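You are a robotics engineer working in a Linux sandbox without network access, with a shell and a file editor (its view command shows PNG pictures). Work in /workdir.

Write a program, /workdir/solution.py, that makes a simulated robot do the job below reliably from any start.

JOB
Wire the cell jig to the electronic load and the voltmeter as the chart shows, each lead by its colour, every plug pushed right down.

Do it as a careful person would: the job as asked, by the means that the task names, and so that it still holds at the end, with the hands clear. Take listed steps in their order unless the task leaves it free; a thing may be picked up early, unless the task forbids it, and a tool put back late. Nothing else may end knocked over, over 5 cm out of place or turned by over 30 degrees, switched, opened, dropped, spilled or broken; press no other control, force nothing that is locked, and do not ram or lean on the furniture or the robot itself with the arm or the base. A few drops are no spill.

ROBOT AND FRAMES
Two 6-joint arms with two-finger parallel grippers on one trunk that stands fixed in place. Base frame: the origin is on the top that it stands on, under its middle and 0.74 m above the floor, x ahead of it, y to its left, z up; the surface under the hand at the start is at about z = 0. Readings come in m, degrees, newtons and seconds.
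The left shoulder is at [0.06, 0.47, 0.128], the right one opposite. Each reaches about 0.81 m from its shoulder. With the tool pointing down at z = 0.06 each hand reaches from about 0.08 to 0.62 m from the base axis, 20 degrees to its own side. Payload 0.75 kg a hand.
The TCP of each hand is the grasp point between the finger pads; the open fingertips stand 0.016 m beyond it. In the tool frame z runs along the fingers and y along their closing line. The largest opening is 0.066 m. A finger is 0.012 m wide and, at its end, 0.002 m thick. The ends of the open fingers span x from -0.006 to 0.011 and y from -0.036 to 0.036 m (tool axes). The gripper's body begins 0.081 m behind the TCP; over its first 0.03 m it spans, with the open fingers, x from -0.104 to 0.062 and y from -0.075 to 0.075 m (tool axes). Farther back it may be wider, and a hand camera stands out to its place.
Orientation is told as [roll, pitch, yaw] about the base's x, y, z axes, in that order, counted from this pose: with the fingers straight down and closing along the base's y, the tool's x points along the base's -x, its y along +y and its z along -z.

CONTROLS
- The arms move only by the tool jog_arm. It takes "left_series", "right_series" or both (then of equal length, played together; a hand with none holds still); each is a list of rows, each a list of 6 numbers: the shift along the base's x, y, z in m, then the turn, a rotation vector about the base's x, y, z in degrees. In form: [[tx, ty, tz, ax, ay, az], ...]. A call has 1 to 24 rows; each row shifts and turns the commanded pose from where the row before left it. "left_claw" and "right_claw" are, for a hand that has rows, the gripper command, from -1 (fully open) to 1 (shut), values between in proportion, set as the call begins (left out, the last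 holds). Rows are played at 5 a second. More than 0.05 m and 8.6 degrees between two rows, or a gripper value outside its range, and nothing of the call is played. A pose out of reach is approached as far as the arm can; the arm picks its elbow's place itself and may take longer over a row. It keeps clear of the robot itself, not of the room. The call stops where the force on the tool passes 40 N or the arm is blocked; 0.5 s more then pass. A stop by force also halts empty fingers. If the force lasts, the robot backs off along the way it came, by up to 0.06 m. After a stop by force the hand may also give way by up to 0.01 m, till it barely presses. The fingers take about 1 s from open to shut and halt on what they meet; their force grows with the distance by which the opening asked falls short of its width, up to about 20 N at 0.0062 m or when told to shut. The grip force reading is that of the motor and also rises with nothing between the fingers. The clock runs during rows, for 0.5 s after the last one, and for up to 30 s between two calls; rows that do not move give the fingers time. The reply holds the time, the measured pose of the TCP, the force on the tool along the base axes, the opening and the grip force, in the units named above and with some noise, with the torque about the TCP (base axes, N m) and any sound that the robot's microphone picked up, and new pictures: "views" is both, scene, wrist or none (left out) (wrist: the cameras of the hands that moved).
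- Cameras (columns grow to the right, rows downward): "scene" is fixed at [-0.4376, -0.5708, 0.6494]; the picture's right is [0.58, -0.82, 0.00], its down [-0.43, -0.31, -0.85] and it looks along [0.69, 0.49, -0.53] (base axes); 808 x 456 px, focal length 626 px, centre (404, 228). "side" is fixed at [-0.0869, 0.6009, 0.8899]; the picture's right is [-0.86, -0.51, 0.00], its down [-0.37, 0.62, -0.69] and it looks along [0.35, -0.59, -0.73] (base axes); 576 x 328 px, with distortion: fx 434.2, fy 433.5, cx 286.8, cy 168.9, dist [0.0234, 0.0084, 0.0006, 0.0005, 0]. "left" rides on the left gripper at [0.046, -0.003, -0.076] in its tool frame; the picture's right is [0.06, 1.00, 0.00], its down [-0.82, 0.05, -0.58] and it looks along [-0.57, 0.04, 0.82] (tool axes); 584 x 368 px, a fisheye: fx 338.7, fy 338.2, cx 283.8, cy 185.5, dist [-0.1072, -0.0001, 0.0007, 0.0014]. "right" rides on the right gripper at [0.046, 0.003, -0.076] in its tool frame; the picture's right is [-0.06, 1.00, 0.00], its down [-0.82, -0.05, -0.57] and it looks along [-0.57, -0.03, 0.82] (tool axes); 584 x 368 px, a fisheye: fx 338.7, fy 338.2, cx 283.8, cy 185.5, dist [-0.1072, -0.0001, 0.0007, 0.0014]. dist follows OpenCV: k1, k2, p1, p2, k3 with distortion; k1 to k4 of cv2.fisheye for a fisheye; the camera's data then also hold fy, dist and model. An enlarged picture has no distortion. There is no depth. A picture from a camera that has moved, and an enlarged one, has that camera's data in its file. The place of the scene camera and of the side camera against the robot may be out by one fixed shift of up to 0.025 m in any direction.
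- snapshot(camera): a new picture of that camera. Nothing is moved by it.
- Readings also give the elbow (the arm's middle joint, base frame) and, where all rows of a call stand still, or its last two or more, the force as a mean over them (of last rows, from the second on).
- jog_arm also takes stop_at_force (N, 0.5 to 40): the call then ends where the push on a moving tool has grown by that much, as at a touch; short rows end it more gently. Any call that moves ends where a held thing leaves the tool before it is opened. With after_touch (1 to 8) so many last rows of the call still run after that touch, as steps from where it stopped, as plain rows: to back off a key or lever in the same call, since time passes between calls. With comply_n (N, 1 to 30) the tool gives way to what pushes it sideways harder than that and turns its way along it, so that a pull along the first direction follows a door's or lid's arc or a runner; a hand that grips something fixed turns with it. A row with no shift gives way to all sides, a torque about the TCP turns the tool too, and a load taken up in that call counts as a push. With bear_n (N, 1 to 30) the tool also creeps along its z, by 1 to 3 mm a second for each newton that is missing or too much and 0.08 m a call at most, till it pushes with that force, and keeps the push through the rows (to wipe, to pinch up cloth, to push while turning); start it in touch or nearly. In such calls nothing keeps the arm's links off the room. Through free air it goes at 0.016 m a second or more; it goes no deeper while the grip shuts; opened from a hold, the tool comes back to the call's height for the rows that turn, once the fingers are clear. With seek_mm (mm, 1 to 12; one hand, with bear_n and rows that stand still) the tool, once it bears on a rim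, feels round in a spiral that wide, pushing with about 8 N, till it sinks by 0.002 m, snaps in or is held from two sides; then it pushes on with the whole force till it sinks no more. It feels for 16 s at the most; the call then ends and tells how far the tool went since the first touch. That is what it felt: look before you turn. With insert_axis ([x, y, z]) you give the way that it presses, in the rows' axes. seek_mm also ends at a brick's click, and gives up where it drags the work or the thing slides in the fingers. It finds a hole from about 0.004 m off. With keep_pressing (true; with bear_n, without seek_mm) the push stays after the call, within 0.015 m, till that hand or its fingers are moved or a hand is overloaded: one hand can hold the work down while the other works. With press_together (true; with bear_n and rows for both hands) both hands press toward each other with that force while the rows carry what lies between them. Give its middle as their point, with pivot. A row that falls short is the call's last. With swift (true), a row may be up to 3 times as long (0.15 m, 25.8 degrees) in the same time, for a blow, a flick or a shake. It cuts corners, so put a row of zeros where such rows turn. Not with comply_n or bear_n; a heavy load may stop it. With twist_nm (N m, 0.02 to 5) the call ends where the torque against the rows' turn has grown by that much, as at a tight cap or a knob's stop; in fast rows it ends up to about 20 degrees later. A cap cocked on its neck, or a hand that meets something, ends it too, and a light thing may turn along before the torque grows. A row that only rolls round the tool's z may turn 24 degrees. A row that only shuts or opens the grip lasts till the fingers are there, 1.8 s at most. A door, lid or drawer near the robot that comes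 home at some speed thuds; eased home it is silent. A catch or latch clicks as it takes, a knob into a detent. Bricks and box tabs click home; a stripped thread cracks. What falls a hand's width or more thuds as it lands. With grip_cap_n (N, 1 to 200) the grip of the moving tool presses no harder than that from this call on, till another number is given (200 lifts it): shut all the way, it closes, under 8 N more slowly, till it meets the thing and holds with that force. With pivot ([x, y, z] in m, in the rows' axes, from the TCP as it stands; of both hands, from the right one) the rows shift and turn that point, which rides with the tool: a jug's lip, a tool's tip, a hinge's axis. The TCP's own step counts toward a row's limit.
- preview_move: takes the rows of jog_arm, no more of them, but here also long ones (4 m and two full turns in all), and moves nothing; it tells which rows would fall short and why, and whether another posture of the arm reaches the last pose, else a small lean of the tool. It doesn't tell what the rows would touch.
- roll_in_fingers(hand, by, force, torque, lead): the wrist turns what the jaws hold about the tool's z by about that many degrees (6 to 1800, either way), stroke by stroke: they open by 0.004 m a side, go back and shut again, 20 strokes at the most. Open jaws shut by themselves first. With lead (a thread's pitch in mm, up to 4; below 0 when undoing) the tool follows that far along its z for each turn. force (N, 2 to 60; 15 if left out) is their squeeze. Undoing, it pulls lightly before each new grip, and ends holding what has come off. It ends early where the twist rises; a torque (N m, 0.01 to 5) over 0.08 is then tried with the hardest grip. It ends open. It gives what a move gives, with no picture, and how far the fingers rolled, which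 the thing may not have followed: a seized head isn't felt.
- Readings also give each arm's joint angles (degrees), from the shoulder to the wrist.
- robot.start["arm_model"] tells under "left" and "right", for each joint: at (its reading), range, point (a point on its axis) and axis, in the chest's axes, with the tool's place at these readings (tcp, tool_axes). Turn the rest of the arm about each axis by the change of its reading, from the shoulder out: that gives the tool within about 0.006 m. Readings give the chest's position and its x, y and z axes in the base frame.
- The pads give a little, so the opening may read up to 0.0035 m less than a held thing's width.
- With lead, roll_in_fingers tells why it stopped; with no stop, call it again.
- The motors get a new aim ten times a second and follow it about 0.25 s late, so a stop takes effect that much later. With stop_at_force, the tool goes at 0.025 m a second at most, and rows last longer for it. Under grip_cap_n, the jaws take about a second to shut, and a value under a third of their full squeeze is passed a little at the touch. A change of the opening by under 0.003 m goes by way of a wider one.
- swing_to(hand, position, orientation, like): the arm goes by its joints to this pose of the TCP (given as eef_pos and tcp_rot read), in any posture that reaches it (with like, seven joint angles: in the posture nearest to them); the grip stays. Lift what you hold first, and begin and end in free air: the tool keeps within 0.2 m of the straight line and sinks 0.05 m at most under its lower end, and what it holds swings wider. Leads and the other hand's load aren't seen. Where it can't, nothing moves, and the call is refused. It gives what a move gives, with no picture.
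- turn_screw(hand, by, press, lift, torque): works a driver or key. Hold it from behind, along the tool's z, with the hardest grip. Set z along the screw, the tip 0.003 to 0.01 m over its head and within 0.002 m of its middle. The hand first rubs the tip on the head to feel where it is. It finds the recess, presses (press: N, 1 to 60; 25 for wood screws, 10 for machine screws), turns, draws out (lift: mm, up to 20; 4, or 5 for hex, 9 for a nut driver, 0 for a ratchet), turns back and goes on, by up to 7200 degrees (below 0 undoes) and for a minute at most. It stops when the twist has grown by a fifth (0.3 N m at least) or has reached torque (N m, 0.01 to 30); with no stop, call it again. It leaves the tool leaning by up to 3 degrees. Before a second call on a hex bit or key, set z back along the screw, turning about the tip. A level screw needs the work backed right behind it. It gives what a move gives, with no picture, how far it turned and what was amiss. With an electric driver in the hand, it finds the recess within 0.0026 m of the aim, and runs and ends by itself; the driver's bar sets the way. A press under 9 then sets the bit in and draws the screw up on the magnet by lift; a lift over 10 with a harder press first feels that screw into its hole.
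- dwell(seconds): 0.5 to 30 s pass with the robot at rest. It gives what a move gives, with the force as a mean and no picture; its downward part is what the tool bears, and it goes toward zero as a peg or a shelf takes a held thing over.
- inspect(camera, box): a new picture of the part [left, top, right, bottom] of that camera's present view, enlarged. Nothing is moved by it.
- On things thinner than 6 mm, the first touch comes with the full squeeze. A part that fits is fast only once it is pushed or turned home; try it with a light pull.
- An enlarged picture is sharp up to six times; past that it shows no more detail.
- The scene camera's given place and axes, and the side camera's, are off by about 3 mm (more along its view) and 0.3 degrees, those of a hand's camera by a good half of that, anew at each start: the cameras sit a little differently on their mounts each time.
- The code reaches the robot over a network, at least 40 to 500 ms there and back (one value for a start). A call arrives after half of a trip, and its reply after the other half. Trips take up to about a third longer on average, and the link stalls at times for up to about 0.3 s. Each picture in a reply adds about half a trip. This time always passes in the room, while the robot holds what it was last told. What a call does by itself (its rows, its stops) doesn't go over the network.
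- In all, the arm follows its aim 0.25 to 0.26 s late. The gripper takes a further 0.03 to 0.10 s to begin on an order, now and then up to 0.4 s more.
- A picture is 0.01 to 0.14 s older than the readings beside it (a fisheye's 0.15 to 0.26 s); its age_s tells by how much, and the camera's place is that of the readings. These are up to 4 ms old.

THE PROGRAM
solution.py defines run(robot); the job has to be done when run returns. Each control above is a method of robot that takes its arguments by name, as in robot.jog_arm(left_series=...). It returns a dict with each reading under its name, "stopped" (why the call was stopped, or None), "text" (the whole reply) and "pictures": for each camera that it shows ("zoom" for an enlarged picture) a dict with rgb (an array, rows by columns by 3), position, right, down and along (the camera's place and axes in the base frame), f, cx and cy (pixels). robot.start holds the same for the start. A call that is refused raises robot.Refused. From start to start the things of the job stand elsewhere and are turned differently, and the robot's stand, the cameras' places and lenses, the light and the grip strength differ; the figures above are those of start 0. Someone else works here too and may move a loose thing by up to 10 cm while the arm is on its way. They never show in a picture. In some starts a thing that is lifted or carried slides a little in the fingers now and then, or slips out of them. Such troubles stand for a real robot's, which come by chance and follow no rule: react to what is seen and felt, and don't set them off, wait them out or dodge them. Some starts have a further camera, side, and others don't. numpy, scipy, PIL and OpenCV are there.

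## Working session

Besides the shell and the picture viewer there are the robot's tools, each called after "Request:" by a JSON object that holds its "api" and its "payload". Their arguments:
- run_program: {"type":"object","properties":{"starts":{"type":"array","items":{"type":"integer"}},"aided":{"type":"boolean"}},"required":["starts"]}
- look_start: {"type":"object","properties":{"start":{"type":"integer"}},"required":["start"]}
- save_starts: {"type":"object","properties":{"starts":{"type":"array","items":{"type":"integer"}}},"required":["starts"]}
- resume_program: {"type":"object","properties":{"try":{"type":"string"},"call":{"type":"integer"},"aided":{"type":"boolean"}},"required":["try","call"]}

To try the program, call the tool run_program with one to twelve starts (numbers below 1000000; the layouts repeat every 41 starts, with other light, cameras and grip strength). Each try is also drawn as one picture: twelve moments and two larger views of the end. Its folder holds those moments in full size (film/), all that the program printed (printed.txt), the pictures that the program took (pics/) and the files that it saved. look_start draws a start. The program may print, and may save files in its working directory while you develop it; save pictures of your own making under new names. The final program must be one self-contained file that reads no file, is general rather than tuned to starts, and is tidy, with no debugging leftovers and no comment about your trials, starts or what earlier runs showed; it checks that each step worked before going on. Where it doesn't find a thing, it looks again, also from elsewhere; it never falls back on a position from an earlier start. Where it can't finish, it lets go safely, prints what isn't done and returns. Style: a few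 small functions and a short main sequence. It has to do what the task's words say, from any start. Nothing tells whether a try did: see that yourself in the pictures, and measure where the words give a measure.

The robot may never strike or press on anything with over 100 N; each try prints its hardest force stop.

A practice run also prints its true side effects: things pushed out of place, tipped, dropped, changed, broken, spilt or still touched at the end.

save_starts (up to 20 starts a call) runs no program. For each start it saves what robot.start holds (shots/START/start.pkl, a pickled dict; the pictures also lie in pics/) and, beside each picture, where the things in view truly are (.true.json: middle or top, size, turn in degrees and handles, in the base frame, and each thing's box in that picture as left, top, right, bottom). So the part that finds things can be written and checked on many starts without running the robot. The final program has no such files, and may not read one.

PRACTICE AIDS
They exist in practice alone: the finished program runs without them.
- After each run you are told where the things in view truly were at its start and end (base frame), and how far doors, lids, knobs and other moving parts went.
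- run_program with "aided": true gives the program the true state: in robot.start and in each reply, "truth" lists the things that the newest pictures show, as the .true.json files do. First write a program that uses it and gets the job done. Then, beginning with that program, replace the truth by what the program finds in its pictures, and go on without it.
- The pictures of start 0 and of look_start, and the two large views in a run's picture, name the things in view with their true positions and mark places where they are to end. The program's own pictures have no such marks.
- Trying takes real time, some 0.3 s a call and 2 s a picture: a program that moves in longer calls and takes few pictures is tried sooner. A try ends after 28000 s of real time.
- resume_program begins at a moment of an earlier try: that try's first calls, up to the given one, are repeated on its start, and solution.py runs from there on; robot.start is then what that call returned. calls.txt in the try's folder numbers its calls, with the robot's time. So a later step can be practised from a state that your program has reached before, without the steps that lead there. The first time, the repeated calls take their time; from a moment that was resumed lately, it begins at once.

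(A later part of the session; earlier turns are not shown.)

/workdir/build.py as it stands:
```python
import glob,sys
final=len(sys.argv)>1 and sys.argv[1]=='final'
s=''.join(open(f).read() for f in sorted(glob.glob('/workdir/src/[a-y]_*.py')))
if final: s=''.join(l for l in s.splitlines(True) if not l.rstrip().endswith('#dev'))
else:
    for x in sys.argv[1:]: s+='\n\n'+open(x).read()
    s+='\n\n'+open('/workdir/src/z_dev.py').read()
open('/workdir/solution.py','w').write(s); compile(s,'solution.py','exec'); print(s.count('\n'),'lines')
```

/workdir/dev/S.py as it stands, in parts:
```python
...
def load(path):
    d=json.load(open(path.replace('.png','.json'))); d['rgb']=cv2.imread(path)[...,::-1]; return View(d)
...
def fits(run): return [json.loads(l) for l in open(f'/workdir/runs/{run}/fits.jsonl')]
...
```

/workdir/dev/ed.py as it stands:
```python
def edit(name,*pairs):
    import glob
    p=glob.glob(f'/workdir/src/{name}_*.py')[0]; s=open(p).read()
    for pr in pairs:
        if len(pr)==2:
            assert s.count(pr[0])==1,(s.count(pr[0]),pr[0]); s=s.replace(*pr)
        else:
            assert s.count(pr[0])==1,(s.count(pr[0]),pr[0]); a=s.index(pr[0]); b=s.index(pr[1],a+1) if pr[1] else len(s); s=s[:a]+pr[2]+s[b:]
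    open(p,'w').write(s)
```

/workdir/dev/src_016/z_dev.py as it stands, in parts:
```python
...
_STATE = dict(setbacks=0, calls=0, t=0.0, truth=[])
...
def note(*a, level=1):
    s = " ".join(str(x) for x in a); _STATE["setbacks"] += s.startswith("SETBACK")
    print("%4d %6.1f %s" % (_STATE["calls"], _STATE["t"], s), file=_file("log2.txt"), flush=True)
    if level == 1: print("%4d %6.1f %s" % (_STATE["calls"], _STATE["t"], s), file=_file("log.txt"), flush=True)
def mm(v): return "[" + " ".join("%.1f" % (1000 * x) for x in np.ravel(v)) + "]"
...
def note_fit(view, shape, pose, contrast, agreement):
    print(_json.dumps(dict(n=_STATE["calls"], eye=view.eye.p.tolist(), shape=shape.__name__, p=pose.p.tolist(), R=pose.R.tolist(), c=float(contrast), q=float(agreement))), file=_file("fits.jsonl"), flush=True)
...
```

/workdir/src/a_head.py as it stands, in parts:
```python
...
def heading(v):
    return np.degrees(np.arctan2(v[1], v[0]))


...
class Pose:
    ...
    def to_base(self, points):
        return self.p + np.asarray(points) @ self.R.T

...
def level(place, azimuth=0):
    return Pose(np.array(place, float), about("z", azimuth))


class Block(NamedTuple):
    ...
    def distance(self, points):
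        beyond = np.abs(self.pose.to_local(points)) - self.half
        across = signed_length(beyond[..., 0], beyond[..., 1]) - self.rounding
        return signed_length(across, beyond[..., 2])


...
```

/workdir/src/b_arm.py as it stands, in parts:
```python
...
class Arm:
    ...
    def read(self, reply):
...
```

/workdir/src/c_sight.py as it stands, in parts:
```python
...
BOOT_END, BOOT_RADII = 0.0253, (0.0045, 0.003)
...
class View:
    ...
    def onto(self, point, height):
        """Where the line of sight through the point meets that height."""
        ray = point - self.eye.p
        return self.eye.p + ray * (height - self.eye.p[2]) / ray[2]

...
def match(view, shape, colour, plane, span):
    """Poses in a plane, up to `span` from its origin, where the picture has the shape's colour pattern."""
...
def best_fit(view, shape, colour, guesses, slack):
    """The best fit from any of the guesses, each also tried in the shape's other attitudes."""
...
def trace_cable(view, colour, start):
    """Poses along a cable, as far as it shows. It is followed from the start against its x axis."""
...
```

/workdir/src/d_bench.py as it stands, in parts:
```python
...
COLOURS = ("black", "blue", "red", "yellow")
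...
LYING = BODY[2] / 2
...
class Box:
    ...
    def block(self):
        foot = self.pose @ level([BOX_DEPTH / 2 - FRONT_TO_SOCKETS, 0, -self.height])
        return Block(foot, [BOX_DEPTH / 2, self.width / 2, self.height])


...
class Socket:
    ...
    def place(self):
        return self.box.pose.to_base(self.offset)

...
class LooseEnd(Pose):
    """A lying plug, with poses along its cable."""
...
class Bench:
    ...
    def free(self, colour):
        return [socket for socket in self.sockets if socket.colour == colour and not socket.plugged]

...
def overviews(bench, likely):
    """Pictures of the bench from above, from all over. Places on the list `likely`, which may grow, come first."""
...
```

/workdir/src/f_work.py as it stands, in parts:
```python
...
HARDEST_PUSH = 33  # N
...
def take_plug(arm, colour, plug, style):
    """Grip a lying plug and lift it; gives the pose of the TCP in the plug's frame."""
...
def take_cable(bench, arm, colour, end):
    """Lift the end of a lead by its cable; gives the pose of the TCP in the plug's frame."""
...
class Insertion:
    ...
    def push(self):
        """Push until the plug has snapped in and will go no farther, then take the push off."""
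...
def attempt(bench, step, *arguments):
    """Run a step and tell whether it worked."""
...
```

View /workdir/dev/v/a.png

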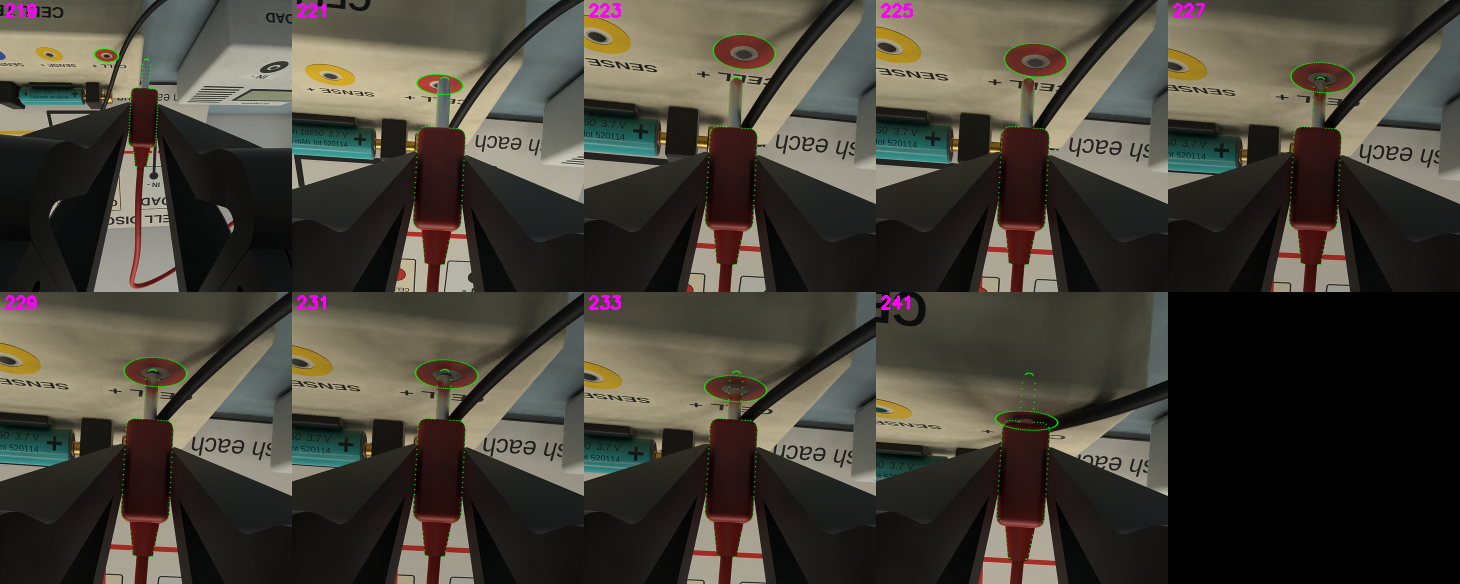

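```bash
cd /workdir/dev && cat > t20.py <<'EOF'
from S import *
import re
Tq=[];Fq=[]
for d in sorted(glob.glob('/workdir/runs/02[01]_start*')):
    run=d.split('/')[-1]; st=int(run.split('start')[1])%41
    T=[]
    for g in glob.glob(f'/workdir/shots/{st}/pics/*.true.json'):
        x=json.load(open(g)); T+=x if isinstance(x,list) else x.get('things',[])
    P=np.array([t['centre'] for t in T if 'banana' in t['name']])
    log=open(d+'/log.txt').read(); n0=int(re.search(r'(\d+) +[\d.]+ +pick',log).group(1))
    J=[np.array(m.split(),float)/1000 for m in re.findall(r'box jig \[(.*?)\]',log)][-1]
    for f in fits(run):
        if f['shape']=='PlugShape' and f['c']>0:
            e,p=np.array(f['eye']),np.array(f['p']); q=e+(p-e)*(LYING-e[2])/(p-e)[2]; j=e+(p-e)*(0.05-e[2])/(p-e)[2]-J
            if f['n']<=n0 and np.linalg.norm((P-q)[:,:2],axis=1).min()<0.045: Tq.append((f['q'],f['c']))
            elif j[0]>0.03 or f['n']<=n0: Fq.append((f['q'],f['c'],j[0],j[1]))
Tq=np.array(Tq);Fq=np.array(Fq)
print(len(Tq),np.percentile(Tq[:,0],[0,2,5,10,25,50,90]),np.percentile(Tq[:,1],[0,2,5,10,50]))
cell=(Fq[:,2]<0.11)&(abs(Fq[:,3])<0.08)&(Fq[:,2]>0.0)
print('cell',cell.sum(),np.percentile(Fq[cell,0],[50,75,90,98,100]),np.percentile(Fq[cell,2],[0,5,50,95,100]),np.percentile(Fq[cell,3],[0,5,50,95,100]))
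far=~cell&(Fq[:,2]>=0.11)
print('far',far.sum(),np.percentile(Fq[far,0],[50,75,90,98,100]))
r=Fq[~cell&~far]; print('rest',len(r),np.percentile(r[:,0],[50,75,90,98,100])); print(r[np.argsort(-r[:,0])][:15].round(2).tolist())
EOF
python t20.py; cat ../runs/021_start*/log.txt | grep -B1 DONE | grep "ins q" | sed 's/.*ins q\(....\) tip \[[^ ]* [^ ]* \([^]]*\)\].*/\2/' | sort -n | uniq -c | tr '\n' ';' | sed 's/  */ /g'; cat ../runs/021_start*/log.txt | grep -B1 DONE | grep -c pushed
```

```text
260 [0.4574 0.5219 0.5648 0.6019 0.6628 0.7182 0.8061] [0.3102 0.3652 0.3848 0.4467 0.7247]
cell 61 [0.4968 0.5281 0.5537 0.5869 0.6166] [0.026  0.0343 0.0704 0.0842 0.0936] [-0.0706 -0.0567  0.0223  0.0572  0.0662]
far 3 [0.4584 0.4623 0.4646 0.4659 0.4662]
rest 9 [0.5014 0.595  0.6592 0.75   0.7727]
[[0.77, 0.47, 0.04, -0.15], [0.63, 0.39, 0.05, -0.15], [0.6, 0.34, 0.05, -0.12], [0.52, 0.54, 0.03, 0.51], [0.5, 0.55, 0.07, -0.25], [0.49, 0.4, 0.05, -0.15], [0.47, 0.54, -0.09, -0.12], [0.47, 0.5, 0.07, -0.25], [0.46, 0.55, 0.04, 0.51]]
 2 -17.5; 2 -17.4; 11 -17.3; 13 -17.2; 27 -17.1; 22 -17.0; 11 -16.9; 3 -16.8; 2 -16.7; 1 -15.1;1
```

```bash
cd /workdir && cat > /tmp/e2.py <<'EOF'
import sys; sys.path.insert(0,'/workdir/dev')
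from ed import edit
edit('c',
('''def sightings(''','''def track(''','''def sightings(view, shape, colour, plane, span):
    """All that may be things of that shape and colour near a plane, as (pose, agreement)."""
    for guess, contrast in match(view, shape, colour, plane, span):
        if contrast > 0.25:
            found = best_fit(view, shape, colour, [guess], shape.slack); found[1] > 0.45 and note_fit(view, shape, found[0], contrast, found[1]); yield found; continue  #dev
            yield best_fit(view, shape, colour, [guess], shape.slack)


'''),
('''    best = (None, 0)
''','''    best = (guesses[0], 0)
'''),
('''def track(view, shape, colour, last, span, slack=None, least=0.4):''','''def track(view, shape, colour, last, span, least, slack=None):'''))
edit('d',
('''    """A lying plug, with poses along its cable."""
    cable: list
''','''    """A lying plug, with poses along its cable and how clearly it was seen."""
    cable: list
    clarity: float
'''),
('''        self.doubts = Counter()  # how often each choice has failed since the last success
''','''        self.fumbles = []  # arm and style of the grips that have failed in a row
        self.doubts = Counter()  # sockets, and ways to them, where an insertion has failed
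'''),
('''    rings = {colour: [ring.p for ring in sightings(view, RingShape, colour, plane, 0.22, least=0.8)
                      if abs(ring.p[2] - plane.p[2]) < 0.05] for colour in COLOURS}''',
'''    rings = {colour: [ring.p for ring, agreement in sightings(view, RingShape, colour, plane, 0.22)
                      if agreement > 0.8 and abs(ring.p[2] - plane.p[2]) < 0.05] for colour in COLOURS}'''),
('''def loose_ends(''',None,'''def loose_ends(bench, view, colour):
    """The plugs of one colour that show in an overview, with a cable to them, and are not in a socket.

    The boxes carry parts that resemble a plug, so what is seen on a box has to be much clearer.
    """
    for plug, agreement in sightings(view, PlugShape, colour, level([0.22, view.eye.p[1], LYING]), 0.3):
        seated = any(np.linalg.norm(view.onto(plug.p, socket.place[2] + 0.015) - socket.place) < 0.035
                     for socket in bench.sockets if socket.plugged and socket.colour == colour)
        support = max(box.height * (box.block.distance(view.onto(plug.p, box.height)) < 0.001) for box in bench.boxes)
        plug = level(view.onto(plug.p, support + LYING), heading(plug.R[:, 0]))
        cable, clarity = trace_cable(view, colour, plug @ level([-BOOT_END, 0, 0])), agreement - 0.18 * (support > 0)
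        if not seated and len(cable) > 3 and clarity > 0.46:
            yield LooseEnd(plug.p, plug.R, cable, clarity)


def distinct(ends):
    """One of each group of sightings that lie close together, the clearest first."""
    ends = sorted(ends, key=lambda end: -end.clarity)
    return [end for i, end in enumerate(ends) if all(np.linalg.norm(end.p - other.p) > 0.07 for other in ends[:i])]


def find_plugs(bench, colour):
    """Look for the loose plugs of one lead, longer where they are unclear, and note the others that come into view."""
    seen, likely = {each: [] for each in COLOURS}, [plug.p for plug in bench.loose[colour]]
    for count, view in enumerate(overviews(bench, likely)):
        before = len(seen[colour])
        for each in filter(bench.free, COLOURS):
            seen[each] = distinct([*seen[each], *loose_ends(bench, view, each)])
        if sum(end.clarity > 0.58 - 0.02 * count for end in seen[colour]) >= len(bench.free(colour)):
            break
        if before < len(seen[colour]) < len(bench.free(colour)) and not likely:
            likely.append(seen[colour][0].to_base([-0.42, 0, 0]))
    for each, plugs in seen.items():
        unseen = [old for old in bench.loose[each] if all(np.linalg.norm(old.p - new.p) > 0.12 for new in plugs)]
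        bench.loose[each] = (plugs + (unseen if each != colour else []))[:len(bench.free(each))]
    note("plugs", colour, count, *[mm(p.p) + " %.0f q%.2f" % (heading(p.R[:, 0]), p.clarity) for p in seen[colour]])  #dev
    return sorted(bench.loose[colour], key=lambda plug: -plug.p[1])


'''))
edit('e',
('''        cost = style.cost + bench.doubts[arm, style] + 1.5 * bench.doubts[arm, style.makeshift]
''','''        cost = style.cost + sum((tried == style) + 1.5 * (tried.makeshift == style.makeshift)
                                for hand, tried in bench.fumbles if tried and hand is arm)
'''))
edit('f',
('''def sight_lying(arm, view, colour, plug, span):''','''def sight_lying(arm, view, colour, plug, span, least=0.45):'''),
('''track(view, PlugShape, colour, plug, span)''','''track(view, PlugShape, colour, plug, span, least)'''),
('''    """The way to grip a lying plug, or None where there is too little room."""''','''    """The way to grip a lying plug, or None where the cable is the better hold: for want of room, or after fumbles."""'''),
('''9 + 2 * bench.doubts[arm, None]''','''9 + sum(-2 if tried else 5 for _, tried in bench.fumbles)'''),
('''def hover(bench, arm, colour, plug):''','''def hover(bench, arm, colour, plug, style):'''),
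('''    if not (style := choose_grip(bench, arm, plug)):
        return plug, None
''',''),
('''sight_lying(arm, view, colour, plug, 0.06)''','''sight_lying(arm, view, colour, plug, 0.06, least=0.54)'''),
('''    """Lift the end of a lead. The way chosen''','''    bench.loose[colour] = [other for''','''    """Lift the end of a lead, by the plug if that can be; gives the pose of the TCP in the plug's frame."""
    plug, style = end, choose_grip(bench, arm, end)
    try:
        if style:
            plug, style = hover(bench, arm, colour, end, style)
        grip = take_plug(arm, colour, plug, style) if style else take_cable(bench, arm, colour, end)
    except Setback:
        bench.fumbles.append((arm, style))
        raise
    bench.fumbles.clear()
'''),
('''(0.0025 if self.snapped else 0.0005)''','''(0.0012 if self.snapped else 0.0005)'''),
('''    def push(self):
        """Push until the plug has snapped in and will go no farther, then take the push off."""
        arm, start, down = self.arm, self.arm.pose, -self.ring.R[:, 2]
''','''    def push(self):
        """Push until the plug has snapped in and will go no farther, then take the push off."""
        arm, start, down = self.arm, self.arm.pose, -self.ring.R[:, 2]
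        enough = HARDEST_PUSH if self.snapped else 20
'''),
('''self.snapped and arm.force[2] > 20''','''self.snapped and arm.force[2] > enough'''),
('''def run(robot):''','''def connect(bench, colour):
    """Plug in what is still loose of one lead."""
    bench.fumbles.clear()
    for _ in range(8):
        if _STATE["setbacks"] >= 8: break  #dev
        if bench.free(colour):
            attempt(bench, plug_in, bench, colour)


def run(robot):'''),
('''            for _ in range(6):
                if _STATE["setbacks"] >= 8: break  #dev
                if bench.free(colour):
                    attempt(bench, plug_in, bench, colour)
''','''            connect(bench, colour)
'''))
EOF
python /tmp/e2.py && cat > dev/x4.py <<'EOF'
# forced cable takes: first try at ends 1, 4 and 8
_cg = choose_grip; _forced = set()
def choose_grip(bench, arm, plug):
    k = sum(s.plugged for s in bench.sockets)
    style = _cg(bench, arm, plug)
    if k in (0, 3, 7) and k not in _forced:
        _forced.add(k); return None
    return style
EOF
python build.py dev/x4.py
```

```text
1252 lines
```

Request:
{"api": "run_program", "payload": {"starts": [5,24,25,28,29,30,32,33,34,35,36,37], "aided": true}}

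```text
start 5: the program ran to its end; ended at 715 s after 513 calls; force stops 0; side effects: none; picture: runs/022_start5/film.png
truly, at the start (base frame, m): red test lead middle [0.175, 0.17, 0.003]; red banana plug middle [0.179, 0.393, 0.007], turned -98.0 degrees; red banana plug middle [0.172, -0.053, 0.007], turned -98.0 degrees; black test lead middle [0.226, 0.068, 0.004]; black banana plug middle [0.237, 0.29, 0.007], turned -62.0 degrees; black banana plug middle [0.179, -0.15, 0.007], turned 111.0 degrees; yellow test lead middle [0.109, -0.054, 0.003]; yellow banana plug middle [0.068, 0.166, 0.007], turned -87.0 degrees; yellow banana plug middle [0.15, -0.274, 0.007], turned -88.0 degrees; blue test lead middle [0.227, -0.064, 0.003]; blue banana plug middle [0.197, 0.157, 0.007], turned -145.0 degrees; blue banana plug middle [0.261, -0.284, 0.007], turned -158.0 degrees; bench voltmeter middle [0.328, -0.176, 0.02], turned -89.0 degrees; cell test jig middle [0.342, 0.025, 0.029], turned -90.0 degrees; wiring chart middle [0.524, 0.025, 0.133], turned -90.0 degrees; electronic load middle [0.333, 0.247, 0.023], turned -92.0 degrees
truly, at the end (base frame, m): red test lead middle [0.341, 0.157, 0.123]; red banana plug middle [0.288, 0.279, 0.06], turned -173.0 degrees; red banana plug middle [0.298, 0.094, 0.046], turned 0.0 degrees; black test lead middle [0.33, 0.097, 0.117]; black banana plug middle [0.285, 0.229, 0.058], turned -173.0 degrees; black banana plug middle [0.289, -0.038, 0.046], turned 3.0 degrees; yellow test lead middle [0.331, -0.087, 0.131]; yellow banana plug middle [0.295, 0.05, 0.046], turned -158.0 degrees; yellow banana plug middle [0.286, -0.206, 0.052], turned 0.0 degrees; blue test lead middle [0.356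, -0.087, 0.103]; blue banana plug middle [0.292, 0.006, 0.046], turned -177.0 degrees; blue banana plug middle [0.283, -0.156, 0.052], turned -10.0 degrees; electronic load middle [0.328, 0.251, 0.023], turned -93.0 degrees; cell sensing card middle [0.283, 0.483, 0.026], turned -90.0 degrees; green terminal plug middle [0.225, 0.483, 0.019], turned -90.0 degrees; bench voltmeter middle [0.326, -0.179, 0.02], turned -87.0 degrees

start 24: the program ran to its end; ended at 667 s after 462 calls; force stops 0; side effects: none; picture: runs/022_start24/film.png
truly, at the start (base frame, m): red test lead middle [0.224, 0.101, 0.003]; red banana plug middle [0.209, 0.324, 0.007], turned -70.0 degrees; red banana plug middle [0.241, -0.122, 0.007], turned -134.0 degrees; black test lead middle [0.335, 0.03, 0.003]; black banana plug middle [0.335, 0.253, 0.007], turned -104.0 degrees; black banana plug middle [0.335, -0.193, 0.007], turned -105.0 degrees; yellow test lead middle [0.193, -0.021, 0.003]; yellow banana plug middle [0.226, 0.2, 0.007], turned 123.0 degrees; yellow banana plug middle [0.161, -0.242, 0.007], turned -81.0 degrees; blue test lead middle [0.28, 0.019, 0.003]; blue banana plug middle [0.293, 0.242, 0.007], turned -101.0 degrees; blue banana plug middle [0.268, -0.204, 0.007], turned -102.0 degrees; bench voltmeter middle [0.43, -0.194, 0.02], turned -93.0 degrees; electronic load middle [0.443, 0.236, 0.023], turned -94.0 degrees; cell test jig middle [0.442, 0.025, 0.029], turned -90.0 degrees; wiring chart middle [0.624, 0.025, 0.133], turned -90.0 degrees
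truly, at the end (base frame, m): red test lead middle [0.413, 0.19, 0.089]; red banana plug middle [0.401, 0.264, 0.058], turned -176.0 degrees; red banana plug middle [0.4, 0.091, 0.046], turned -6.0 degrees; black test lead middle [0.427, 0.074, 0.138]; black banana plug middle [0.398, 0.214, 0.058], turned 100.0 degrees; black banana plug middle [0.4, -0.041, 0.046], turned -89.0 degrees; yellow test lead middle [0.421, -0.093, 0.142]; yellow banana plug middle [0.4, 0.047, 0.046], turned 174.0 degrees; yellow banana plug middle [0.386, -0.217, 0.052], turned 2.0 degrees; blue test lead middle [0.436, -0.097, 0.148]; blue banana plug middle [0.4, 0.003, 0.046], turned 174.0 degrees; blue banana plug middle [0.388, -0.167, 0.052], turned 2.0 degrees; green terminal plug middle [0.325, 0.483, 0.019], turned -90.0 degrees; silver knob middle [0.26, 0.523, 0.014], turned 90.0 degrees; cell sensing card middle [0.383, 0.483, 0.026], turned -90.0 degrees; electronic load middle [0.442, 0.237, 0.023], turned -94.0 degrees

start 25: the program ran to its end; ended at 692 s after 450 calls; force stops 0; side effects: none; picture: runs/022_start25/film.png
truly, at the start (base frame, m): red test lead middle [0.194, 0.15, 0.003]; red banana plug middle [0.249, 0.367, 0.007], turned -98.0 degrees; red banana plug middle [0.133, -0.065, 0.007], turned -105.0 degrees; black test lead middle [0.286, 0.061, 0.003]; black banana plug middle [0.28, 0.284, 0.007], turned -96.0 degrees; black banana plug middle [0.293, -0.163, 0.007], turned -97.0 degrees; yellow test lead middle [0.141, -0.018, 0.003]; yellow banana plug middle [0.135, 0.205, 0.007], turned -111.0 degrees; yellow banana plug middle [0.14, -0.241, 0.007], turned -110.0 degrees; blue test lead middle [0.206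, 0.063, 0.003]; blue banana plug middle [0.221, 0.286, 0.007], turned -99.0 degrees; blue banana plug middle [0.192, -0.161, 0.007], turned -101.0 degrees; electronic load middle [0.389, 0.29, 0.023], turned -88.0 degrees; bench voltmeter middle [0.386, -0.129, 0.02], turned -90.0 degrees; cell test jig middle [0.392, 0.075, 0.029], turned -90.0 degrees; wiring chart middle [0.574, 0.079, 0.133], turned -91.0 degrees
truly, at the end (base frame, m): red test lead middle [0.4, 0.197, 0.124]; red banana plug middle [0.347, 0.314, 0.058], turned -172.0 degrees; red banana plug middle [0.35, 0.141, 0.046], turned 13.0 degrees; black test lead middle [0.4, 0.137, 0.129]; black banana plug middle [0.348, 0.264, 0.058], turned -171.0 degrees; black banana plug middle [0.35, 0.009, 0.046], turned 3.0 degrees; yellow test lead middle [0.383, -0.042, 0.137]; yellow banana plug middle [0.35, 0.097, 0.046], turned -176.0 degrees; yellow banana plug middle [0.343, -0.156, 0.052], turned -2.0 degrees; blue test lead middle [0.395, -0.038, 0.145]; blue banana plug middle [0.35, 0.053, 0.046], turned 169.0 degrees; blue banana plug middle [0.342, -0.106, 0.052], turned -2.0 degrees; electronic load middle [0.389, 0.29, 0.023], turned -88.0 degrees; green terminal plug middle [0.275, 0.533, 0.019], turned -90.0 degrees; cell sensing card middle [0.333, 0.533, 0.026], turned -90.0 degrees; silver knob middle [0.21, 0.573, 0.014], turned 90.0 degrees

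start 28: the program ran to its end; ended at 609 s after 504 calls; force stops 0; side effects: none; picture: runs/022_start28/film.png
truly, at the start (base frame, m): red test lead middle [0.302, -0.112, 0.003]; red banana plug middle [0.295, 0.111, 0.007], turned -93.0 degrees; red banana plug middle [0.323, -0.334, 0.007], turned -83.0 degrees; black test lead middle [0.338, -0.005, 0.003]; black banana plug middle [0.342, 0.218, 0.007], turned -98.0 degrees; black banana plug middle [0.335, -0.229, 0.007], turned -99.0 degrees; yellow test lead middle [0.212, -0.019, 0.003]; yellow banana plug middle [0.226, 0.204, 0.007], turned -101.0 degrees; yellow banana plug middle [0.197, -0.242, 0.007], turned -102.0 degrees; blue test lead middle [0.264, -0.028, 0.003]; blue banana plug middle [0.27, 0.196, 0.007], turned -95.0 degrees; blue banana plug middle [0.257, -0.251, 0.007], turned -98.0 degrees; electronic load middle [0.441, 0.185, 0.023], turned -85.0 degrees; bench voltmeter middle [0.445, -0.218, 0.02], turned -94.0 degrees; cell test jig middle [0.442, -0.025, 0.029], turned -90.0 degrees; wiring chart middle [0.624, -0.025, 0.133], turned -90.0 degrees
truly, at the end (base frame, m): red test lead middle [0.439, 0.114, 0.085]; red banana plug middle [0.397, 0.206, 0.058], turned 170.0 degrees; red banana plug middle [0.4, 0.041, 0.046], turned -10.0 degrees; black test lead middle [0.416, 0.022, 0.146]; black banana plug middle [0.402, 0.156, 0.058], turned 172.0 degrees; black banana plug middle [0.4, -0.091, 0.046], turned -89.0 degrees; yellow test lead middle [0.402, -0.145, 0.097]; yellow banana plug middle [0.4, -0.003, 0.046], turned 161.0 degrees; yellow banana plug middle [0.401, -0.24, 0.052], turned 0.0 degrees; blue test lead middle [0.45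, -0.136, 0.147]; blue banana plug middle [0.4, -0.047, 0.046], turned 163.0 degrees; blue banana plug middle [0.404, -0.19, 0.052], turned -5.0 degrees; green terminal plug middle [0.325, 0.433, 0.019], turned -90.0 degrees; silver knob middle [0.26, 0.473, 0.014], turned 90.0 degrees; cell sensing card middle [0.383, 0.433, 0.026], turned -90.0 degrees; yellow blade fuse middle [0.325, 0.513, 0.018], turned -90.0 degrees

start 29: the program ran to its end; ended at 1204 s after 808 calls; force stops 0; side effects: none; picture: runs/022_start29/film.png
truly, at the start (base frame, m): red test lead middle [0.205, -0.021, 0.003]; red banana plug middle [0.203, 0.202, 0.007], turned -97.0 degrees; red banana plug middle [0.207, -0.245, 0.007], turned -98.0 degrees; black test lead middle [0.27, 0.107, 0.003]; black banana plug middle [0.244, 0.329, 0.007], turned -91.0 degrees; black banana plug middle [0.295, -0.115, 0.007], turned -92.0 degrees; yellow test lead middle [0.153, -0.064, 0.003]; yellow banana plug middle [0.137, 0.159, 0.007], turned -93.0 degrees; yellow banana plug middle [0.169, -0.287, 0.007], turned -94.0 degrees; blue test lead middle [0.264, -0.004, 0.003]; blue banana plug middle [0.238, 0.218, 0.007], turned -91.0 degrees; blue banana plug middle [0.289, -0.226, 0.007], turned -92.0 degrees; bench voltmeter middle [0.386, -0.157, 0.02], turned -90.0 degrees; electronic load middle [0.388, 0.245, 0.023], turned -92.0 degrees; cell test jig middle [0.392, 0.025, 0.029], turned -90.0 degrees; wiring chart middle [0.574, 0.025, 0.133], turned -90.0 degrees
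truly, at the end (base frame, m): red test lead middle [0.392, 0.16, 0.144]; red banana plug middle [0.345, 0.273, 0.058], turned -176.0 degrees; red banana plug middle [0.35, 0.091, 0.046], turned -1.0 degrees; black test lead middle [0.337, 0.078, 0.07]; black banana plug middle [0.343, 0.223, 0.058], turned 179.0 degrees; black banana plug middle [0.35, -0.041, 0.046], turned -3.0 degrees; yellow test lead middle [0.223, 0.011, 0.008]; yellow banana plug middle [0.281, 0.085, 0.01], turned 156.0 degrees; yellow banana plug middle [0.174, -0.157, 0.007], turned -22.0 degrees; blue test lead middle [0.417, -0.065, 0.124]; blue banana plug middle [0.35, 0.003, 0.046], turned 159.0 degrees; blue banana plug middle [0.35, -0.138, 0.052], turned 5.0 degrees; green terminal plug middle [0.275, 0.483, 0.019], turned -90.0 degrees; cell sensing card middle [0.333, 0.483, 0.026], turned -90.0 degrees; electronic load middle [0.386, 0.246, 0.023], turned -93.0 degrees; silver knob middle [0.21, 0.523, 0.014], turned 90.0 degrees
Not done: the yellow socket of the jig has no plug pushed right down.
Not done: the yellow socket of the voltmeter has no plug pushed right down.

start 30: the program ran to its end; ended at 733 s after 454 calls; force stops 0; side effects: none; picture: runs/022_start30/film.png
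truly, at the start (base frame, m): red test lead middle [0.208, 0.066, 0.004]; red banana plug middle [0.212, 0.289, 0.007], turned 12.0 degrees; red banana plug middle [0.201, -0.157, 0.007], turned 119.0 degrees; black test lead middle [0.278, 0.014, 0.003]; black banana plug middle [0.271, 0.237, 0.007], turned -95.0 degrees; black banana plug middle [0.285, -0.209, 0.007], turned -97.0 degrees; yellow test lead middle [0.15, -0.119, 0.003]; yellow banana plug middle [0.135, 0.104, 0.007], turned -94.0 degrees; yellow banana plug middle [0.165, -0.342, 0.007], turned -93.0 degrees; blue test lead middle [0.2, -0.043, 0.003]; blue banana plug middle [0.16, 0.17, 0.007], turned 165.0 degrees; blue banana plug middle [0.24, -0.255, 0.007], turned 163.0 degrees; cell test jig middle [0.392, -0.075, 0.029], turned -90.0 degrees; bench voltmeter middle [0.385, -0.288, 0.02], turned -93.0 degrees; electronic load middle [0.383, 0.144, 0.023], turned -89.0 degrees; wiring chart middle [0.582, -0.036, 0.133], turned -91.0 degrees
truly, at the end (base frame, m): red test lead middle [0.34, 0.105, 0.093]; red banana plug middle [0.34, 0.17, 0.058], turned -179.0 degrees; red banana plug middle [0.35, -0.009, 0.046], turned -4.0 degrees; black test lead middle [0.361, 0.001, 0.111]; black banana plug middle [0.34, 0.12, 0.058], turned 176.0 degrees; black banana plug middle [0.35, -0.141, 0.046], turned -94.0 degrees; yellow test lead middle [0.387, -0.19, 0.129]; yellow banana plug middle [0.35, -0.053, 0.046], turned 177.0 degrees; yellow banana plug middle [0.34, -0.313, 0.052], turned -4.0 degrees; blue test lead middle [0.389, -0.192, 0.144]; blue banana plug middle [0.35, -0.097, 0.046], turned 177.0 degrees; blue banana plug middle [0.341, -0.263, 0.052], turned -10.0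 degrees; green terminal plug middle [0.275, 0.383, 0.019], turned -90.0 degrees; cell sensing card middle [0.333, 0.383, 0.026], turned -90.0 degrees; silver knob middle [0.21, 0.423, 0.014], turned 90.0 degrees; yellow blade fuse middle [0.275, 0.463, 0.018], turned -90.0 degrees

start 32: the program ran to its end; ended at 619 s after 488 calls; force stops 0; side effects: none; picture: runs/022_start32/film.png
truly, at the start (base frame, m): red test lead middle [0.111, 0.118, 0.003]; red banana plug middle [0.149, 0.338, 0.007], turned 128.0 degrees; red banana plug middle [0.075, -0.101, 0.007], turned 44.0 degrees; black test lead middle [0.227, 0.074, 0.003]; black banana plug middle [0.228, 0.298, 0.007], turned -98.0 degrees; black banana plug middle [0.225, -0.149, 0.007], turned -99.0 degrees; yellow test lead middle [0.122, 0.029, 0.004]; yellow banana plug middle [0.092, 0.247, 0.007], turned -58.0 degrees; yellow banana plug middle [0.159, -0.188, 0.007], turned 179.0 degrees; blue test lead middle [0.188, 0.076, 0.003]; blue banana plug middle [0.183, 0.3, 0.007], turned -96.0 degrees; blue banana plug middle [0.194, -0.147, 0.007], turned -97.0 degrees; cell test jig middle [0.342, 0.075, 0.029], turned -90.0 degrees; bench voltmeter middle [0.328, -0.141, 0.02], turned -97.0 degrees; cell sensing card middle [0.345, 0.533, 0.026], turned 90.0 degrees; electronic load middle [0.335, 0.277, 0.023], turned -88.0 degrees
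truly, at the end (base frame, m): red test lead middle [0.357, 0.201, 0.127]; red banana plug middle [0.289, 0.3, 0.059], turned -169.0 degrees; red banana plug middle [0.3, 0.141, 0.046], turned -12.0 degrees; black test lead middle [0.347, 0.125, 0.126]; black banana plug middle [0.292, 0.25, 0.058], turned -177.0 degrees; black banana plug middle [0.3, 0.009, 0.046], turned 10.0 degrees; yellow test lead middle [0.322, -0.036, 0.144]; yellow banana plug middle [0.3, 0.097, 0.046], turned 168.0 degrees; yellow banana plug middle [0.283, -0.161, 0.052], turned -5.0 degrees; blue test lead middle [0.335, -0.041, 0.152]; blue banana plug middle [0.3, 0.053, 0.046], turned 167.0 degrees; blue banana plug middle [0.289, -0.111, 0.052], turned -32.0 degrees; electronic load middle [0.332, 0.277, 0.023], turned -87.0 degrees; cell sensing card middle [0.283, 0.533, 0.026], turned -90.0 degrees; green terminal plug middle [0.225, 0.533, 0.019], turned -90.0 degrees; cell sensing card middle [0.345, 0.533, 0.026], turned 90.0 degrees

start 33: the program ran to its end; ended at 570 s after 438 calls; force stops 0; side effects: none; picture: runs/022_start33/film.png
truly, at the start (base frame, m): red test lead middle [0.184, 0.038, 0.003]; red banana plug middle [0.167, 0.261, 0.007], turned -93.0 degrees; red banana plug middle [0.201, -0.185, 0.007], turned -94.0 degrees; black test lead middle [0.288, -0.09, 0.003]; black banana plug middle [0.281, 0.133, 0.007], turned -95.0 degrees; black banana plug middle [0.296, -0.314, 0.007], turned -97.0 degrees; yellow test lead middle [0.142, -0.057, 0.003]; yellow banana plug middle [0.157, 0.166, 0.007], turned -101.0 degrees; yellow banana plug middle [0.126, -0.28, 0.007], turned -102.0 degrees; blue test lead middle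 [0.221, -0.09, 0.003]; blue banana plug middle [0.226, 0.134, 0.007], turned -99.0 degrees; blue banana plug middle [0.217, -0.313, 0.007], turned -100.0 degrees; bench voltmeter middle [0.392, -0.24, 0.02], turned -90.0 degrees; electronic load middle [0.378, 0.196, 0.023], turned -92.0 degrees; cell test jig middle [0.392, -0.025, 0.029], turned -90.0 degrees; wiring chart middle [0.578, -0.036, 0.133], turned -90.0 degrees
truly, at the end (base frame, m): red test lead middle [0.396, 0.114, 0.126]; red banana plug middle [0.337, 0.222, 0.058], turned 177.0 degrees; red banana plug middle [0.35, 0.041, 0.046], turned -9.0 degrees; black test lead middle [0.387, 0.048, 0.13]; black banana plug middle [0.336, 0.172, 0.058], turned 177.0 degrees; black banana plug middle [0.35, -0.091, 0.046], turned -4.0 degrees; yellow test lead middle [0.383, -0.141, 0.139]; yellow banana plug middle [0.35, -0.003, 0.046], turned 178.0 degrees; yellow banana plug middle [0.35, -0.265, 0.052], turned -9.0 degrees; blue test lead middle [0.401, -0.14, 0.143]; blue banana plug middle [0.35, -0.047, 0.046], turned 178.0 degrees; blue banana plug middle [0.35, -0.215, 0.052], turned -4.0 degrees; green terminal plug middle [0.275, 0.433, 0.019], turned -90.0 degrees; cell sensing card middle [0.333, 0.433, 0.026], turned -90.0 degrees; silver knob middle [0.21, 0.473, 0.014], turned 90.0 degrees; yellow blade fuse middle [0.275, 0.513, 0.018], turned -90.0 degrees

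start 34: the program ran to its end; ended at 559 s after 459 calls; force stops 0; side effects: none; picture: runs/022_start34/film.png
truly, at the start (base frame, m): red test lead middle [0.22, 0.014, 0.003]; red banana plug middle [0.26, 0.234, 0.007], turned -108.0 degrees; red banana plug middle [0.18, -0.206, 0.007], turned -109.0 degrees; black test lead middle [0.335, -0.001, 0.003]; black banana plug middle [0.33, 0.222, 0.007], turned -96.0 degrees; black banana plug middle [0.339, -0.225, 0.007], turned -97.0 degrees; yellow test lead middle [0.256, -0.112, 0.003]; yellow banana plug middle [0.275, 0.111, 0.007], turned -102.0 degrees; yellow banana plug middle [0.236, -0.334, 0.007], turned -103.0 degrees; blue test lead middle [0.302, -0.036, 0.003]; blue banana plug middle [0.298, 0.187, 0.007], turned -97.0 degrees; blue banana plug middle [0.305, -0.26, 0.007], turned -98.0 degrees; electronic load middle [0.435, 0.195, 0.023], turned -89.0 degrees; bench voltmeter middle [0.437, -0.252, 0.02], turned -94.0 degrees; cell test jig middle [0.442, -0.025, 0.029], turned -90.0 degrees; wiring chart middle [0.627, 0.091, 0.133], turned -88.0 degrees
truly, at the end (base frame, m): red test lead middle [0.451, 0.104, 0.123]; red banana plug middle [0.394, 0.218, 0.058], turned -173.0 degrees; red banana plug middle [0.4, 0.041, 0.046], turned -8.0 degrees; black test lead middle [0.447, 0.042, 0.129]; black banana plug middle [0.396, 0.168, 0.058], turned -174.0 degrees; black banana plug middle [0.4, -0.091, 0.046], turned -4.0 degrees; yellow test lead middle [0.421, -0.146, 0.143]; yellow banana plug middle [0.4, -0.003, 0.046], turned 170.0 degrees; yellow banana plug middle [0.394, -0.274, 0.052], turned -8.0 degrees; blue test lead middle [0.433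, -0.143, 0.156]; blue banana plug middle [0.4, -0.047, 0.046], turned 170.0 degrees; blue banana plug middle [0.397, -0.224, 0.052], turned -8.0 degrees; green terminal plug middle [0.325, 0.433, 0.019], turned -90.0 degrees; silver knob middle [0.26, 0.473, 0.014], turned 90.0 degrees; cell sensing card middle [0.383, 0.433, 0.026], turned -90.0 degrees; yellow blade fuse middle [0.325, 0.513, 0.018], turned -90.0 degrees

start 35: the program ran to its end; ended at 539 s after 458 calls; force stops 0; side effects: none; picture: runs/022_start35/film.png
truly, at the start (base frame, m): red test lead middle [0.203, 0.041, 0.003]; red banana plug middle [0.196, 0.264, 0.007], turned -96.0 degrees; red banana plug middle [0.209, -0.182, 0.007], turned -97.0 degrees; black test lead middle [0.278, 0.134, 0.003]; black banana plug middle [0.271, 0.357, 0.007], turned -95.0 degrees; black banana plug middle [0.286, -0.09, 0.007], turned -97.0 degrees; yellow test lead middle [0.124, -0.031, 0.003]; yellow banana plug middle [0.18, 0.185, 0.007], turned -112.0 degrees; yellow banana plug middle [0.068, -0.248, 0.007], turned -113.0 degrees; blue test lead middle [0.242, -0.049, 0.003]; blue banana plug middle [0.227, 0.174, 0.007], turned -94.0 degrees; blue banana plug middle [0.257, -0.272, 0.007], turned -95.0 degrees; bench voltmeter middle [0.382, -0.191, 0.02], turned -100.0 degrees; electronic load middle [0.381, 0.249, 0.023], turned -96.0 degrees; cell test jig middle [0.392, 0.025, 0.029], turned -90.0 degrees; wiring chart middle [0.585, 0.036, 0.133], turned -90.0 degrees
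truly, at the end (base frame, m): red test lead middle [0.389, 0.163, 0.136]; red banana plug middle [0.338, 0.28, 0.058], turned -176.0 degrees; red banana plug middle [0.35, 0.091, 0.046], turned 3.0 degrees; black test lead middle [0.38, 0.102, 0.137]; black banana plug middle [0.333, 0.23, 0.058], turned -176.0 degrees; black banana plug middle [0.35, -0.041, 0.046], turned 4.0 degrees; yellow test lead middle [0.373, -0.093, 0.141]; yellow banana plug middle [0.35, 0.047, 0.046], turned 179.0 degrees; yellow banana plug middle [0.337, -0.208, 0.052], turned -9.0 degrees; blue test lead middle [0.386, -0.087, 0.155]; blue banana plug middle [0.35, 0.003, 0.046], turned 164.0 degrees; blue banana plug middle [0.345, -0.159, 0.052], turned -4.0 degrees; green terminal plug middle [0.275, 0.483, 0.019], turned -90.0 degrees; cell sensing card middle [0.333, 0.483, 0.026], turned -90.0 degrees; electronic load middle [0.377, 0.251, 0.023], turned -96.0 degrees; silver knob middle [0.21, 0.523, 0.014], turned 90.0 degrees

start 36: the program ran to its end; ended at 602 s after 432 calls; force stops 0; side effects: none; picture: runs/022_start36/film.png
truly, at the start (base frame, m): red test lead middle [0.166, -0.017, 0.003]; red banana plug middle [0.153, 0.206, 0.007], turned -94.0 degrees; red banana plug middle [0.178, -0.24, 0.007], turned -95.0 degrees; black test lead middle [0.241, -0.011, 0.003]; black banana plug middle [0.229, 0.212, 0.007], turned -94.0 degrees; black banana plug middle [0.254, -0.234, 0.007], turned -95.0 degrees; yellow test lead middle [0.099, 0.039, 0.003]; yellow banana plug middle [0.086, 0.262, 0.007], turned -94.0 degrees; yellow banana plug middle [0.113, -0.184, 0.007], turned -95.0 degrees; blue test lead middle [0.184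, 0.158, 0.003]; blue banana plug middle [0.174, 0.381, 0.007], turned -95.0 degrees; blue banana plug middle [0.193, -0.066, 0.007], turned -96.0 degrees; electronic load middle [0.327, 0.294, 0.023], turned -89.0 degrees; cell sensing card middle [0.345, 0.533, 0.026], turned 90.0 degrees; cell sensing card middle [0.283, 0.533, 0.026], turned -90.0 degrees; green terminal plug middle [0.225, 0.533, 0.019], turned -90.0 degrees
truly, at the end (base frame, m): red test lead middle [0.305, 0.249, 0.125]; red banana plug middle [0.284, 0.319, 0.059], turned -165.0 degrees; red banana plug middle [0.3, 0.141, 0.046], turned 23.0 degrees; black test lead middle [0.341, 0.129, 0.118]; black banana plug middle [0.285, 0.269, 0.058], turned -176.0 degrees; black banana plug middle [0.3, 0.009, 0.046], turned -11.0 degrees; yellow test lead middle [0.302, -0.037, 0.086]; yellow banana plug middle [0.3, 0.097, 0.046], turned 180.0 degrees; yellow banana plug middle [0.293, -0.14, 0.052], turned -1.0 degrees; blue test lead middle [0.279, 0.009, 0.059]; blue banana plug middle [0.3, 0.053, 0.046], turned 159.0 degrees; blue banana plug middle [0.299, -0.09, 0.052], turned -1.0 degrees; electronic load middle [0.326, 0.294, 0.023], turned -90.0 degrees; cell sensing card middle [0.283, 0.533, 0.026], turned -90.0 degrees; green terminal plug middle [0.225, 0.533, 0.019], turned -90.0 degrees; cell sensing card middle [0.345, 0.533, 0.026], turned 90.0 degrees

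start 37: the program ran to its end; ended at 764 s after 478 calls; force stops 0; side effects: none; picture: runs/022_start37/film.png
truly, at the start (base frame, m): red test lead middle [0.175, 0.118, 0.003]; red banana plug middle [0.188, 0.341, 0.007], turned -101.0 degrees; red banana plug middle [0.161, -0.106, 0.007], turned -102.0 degrees; black test lead middle [0.237, 0.029, 0.003]; black banana plug middle [0.229, 0.252, 0.007], turned -95.0 degrees; black banana plug middle [0.246, -0.194, 0.007], turned -96.0 degrees; yellow test lead middle [0.07, 0.019, 0.003]; yellow banana plug middle [0.064, 0.242, 0.007], turned -96.0 degrees; yellow banana plug middle [0.077, -0.205, 0.007], turned -97.0 degrees; blue test lead middle [0.216, -0.061, 0.003]; blue banana plug middle [0.186, 0.161, 0.007], turned -90.0 degrees; blue banana plug middle [0.245, -0.283, 0.007], turned -91.0 degrees; bench voltmeter middle [0.344, -0.188, 0.02], turned -91.0 degrees; cell test jig middle [0.342, 0.025, 0.029], turned -90.0 degrees; wiring chart middle [0.523, 0.032, 0.133], turned -90.0 degrees; electronic load middle [0.325, 0.252, 0.023], turned -90.0 degrees
truly, at the end (base frame, m): red test lead middle [0.284, 0.185, 0.079]; red banana plug middle [0.276, 0.29, 0.06], turned -172.0 degrees; red banana plug middle [0.3, 0.091, 0.046], turned 10.0 degrees; black test lead middle [0.291, 0.11, 0.075]; black banana plug middle [0.271, 0.24, 0.058], turned 88.0 degrees; black banana plug middle [0.3, -0.041, 0.046], turned 0.0 degrees; yellow test lead middle [0.348, -0.091, 0.117]; yellow banana plug middle [0.3, 0.047, 0.046], turned 180.0 degrees; yellow banana plug middle [0.304, -0.218, 0.052], turned -5.0 degrees; blue test lead middle [0.37, -0.09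, 0.101]; blue banana plug middle [0.3, 0.003, 0.046], turned 161.0 degrees; blue banana plug middle [0.301, -0.168, 0.052], turned 2.0 degrees; electronic load middle [0.315, 0.261, 0.023], turned -95.0 degrees; cell sensing card middle [0.283, 0.483, 0.026], turned -90.0 degrees; green terminal plug middle [0.225, 0.483, 0.019], turned -90.0 degrees; bench voltmeter middle [0.344, -0.192, 0.02], turned -88.0 degrees
Not done: the red socket of the load has no plug pushed right down.
```

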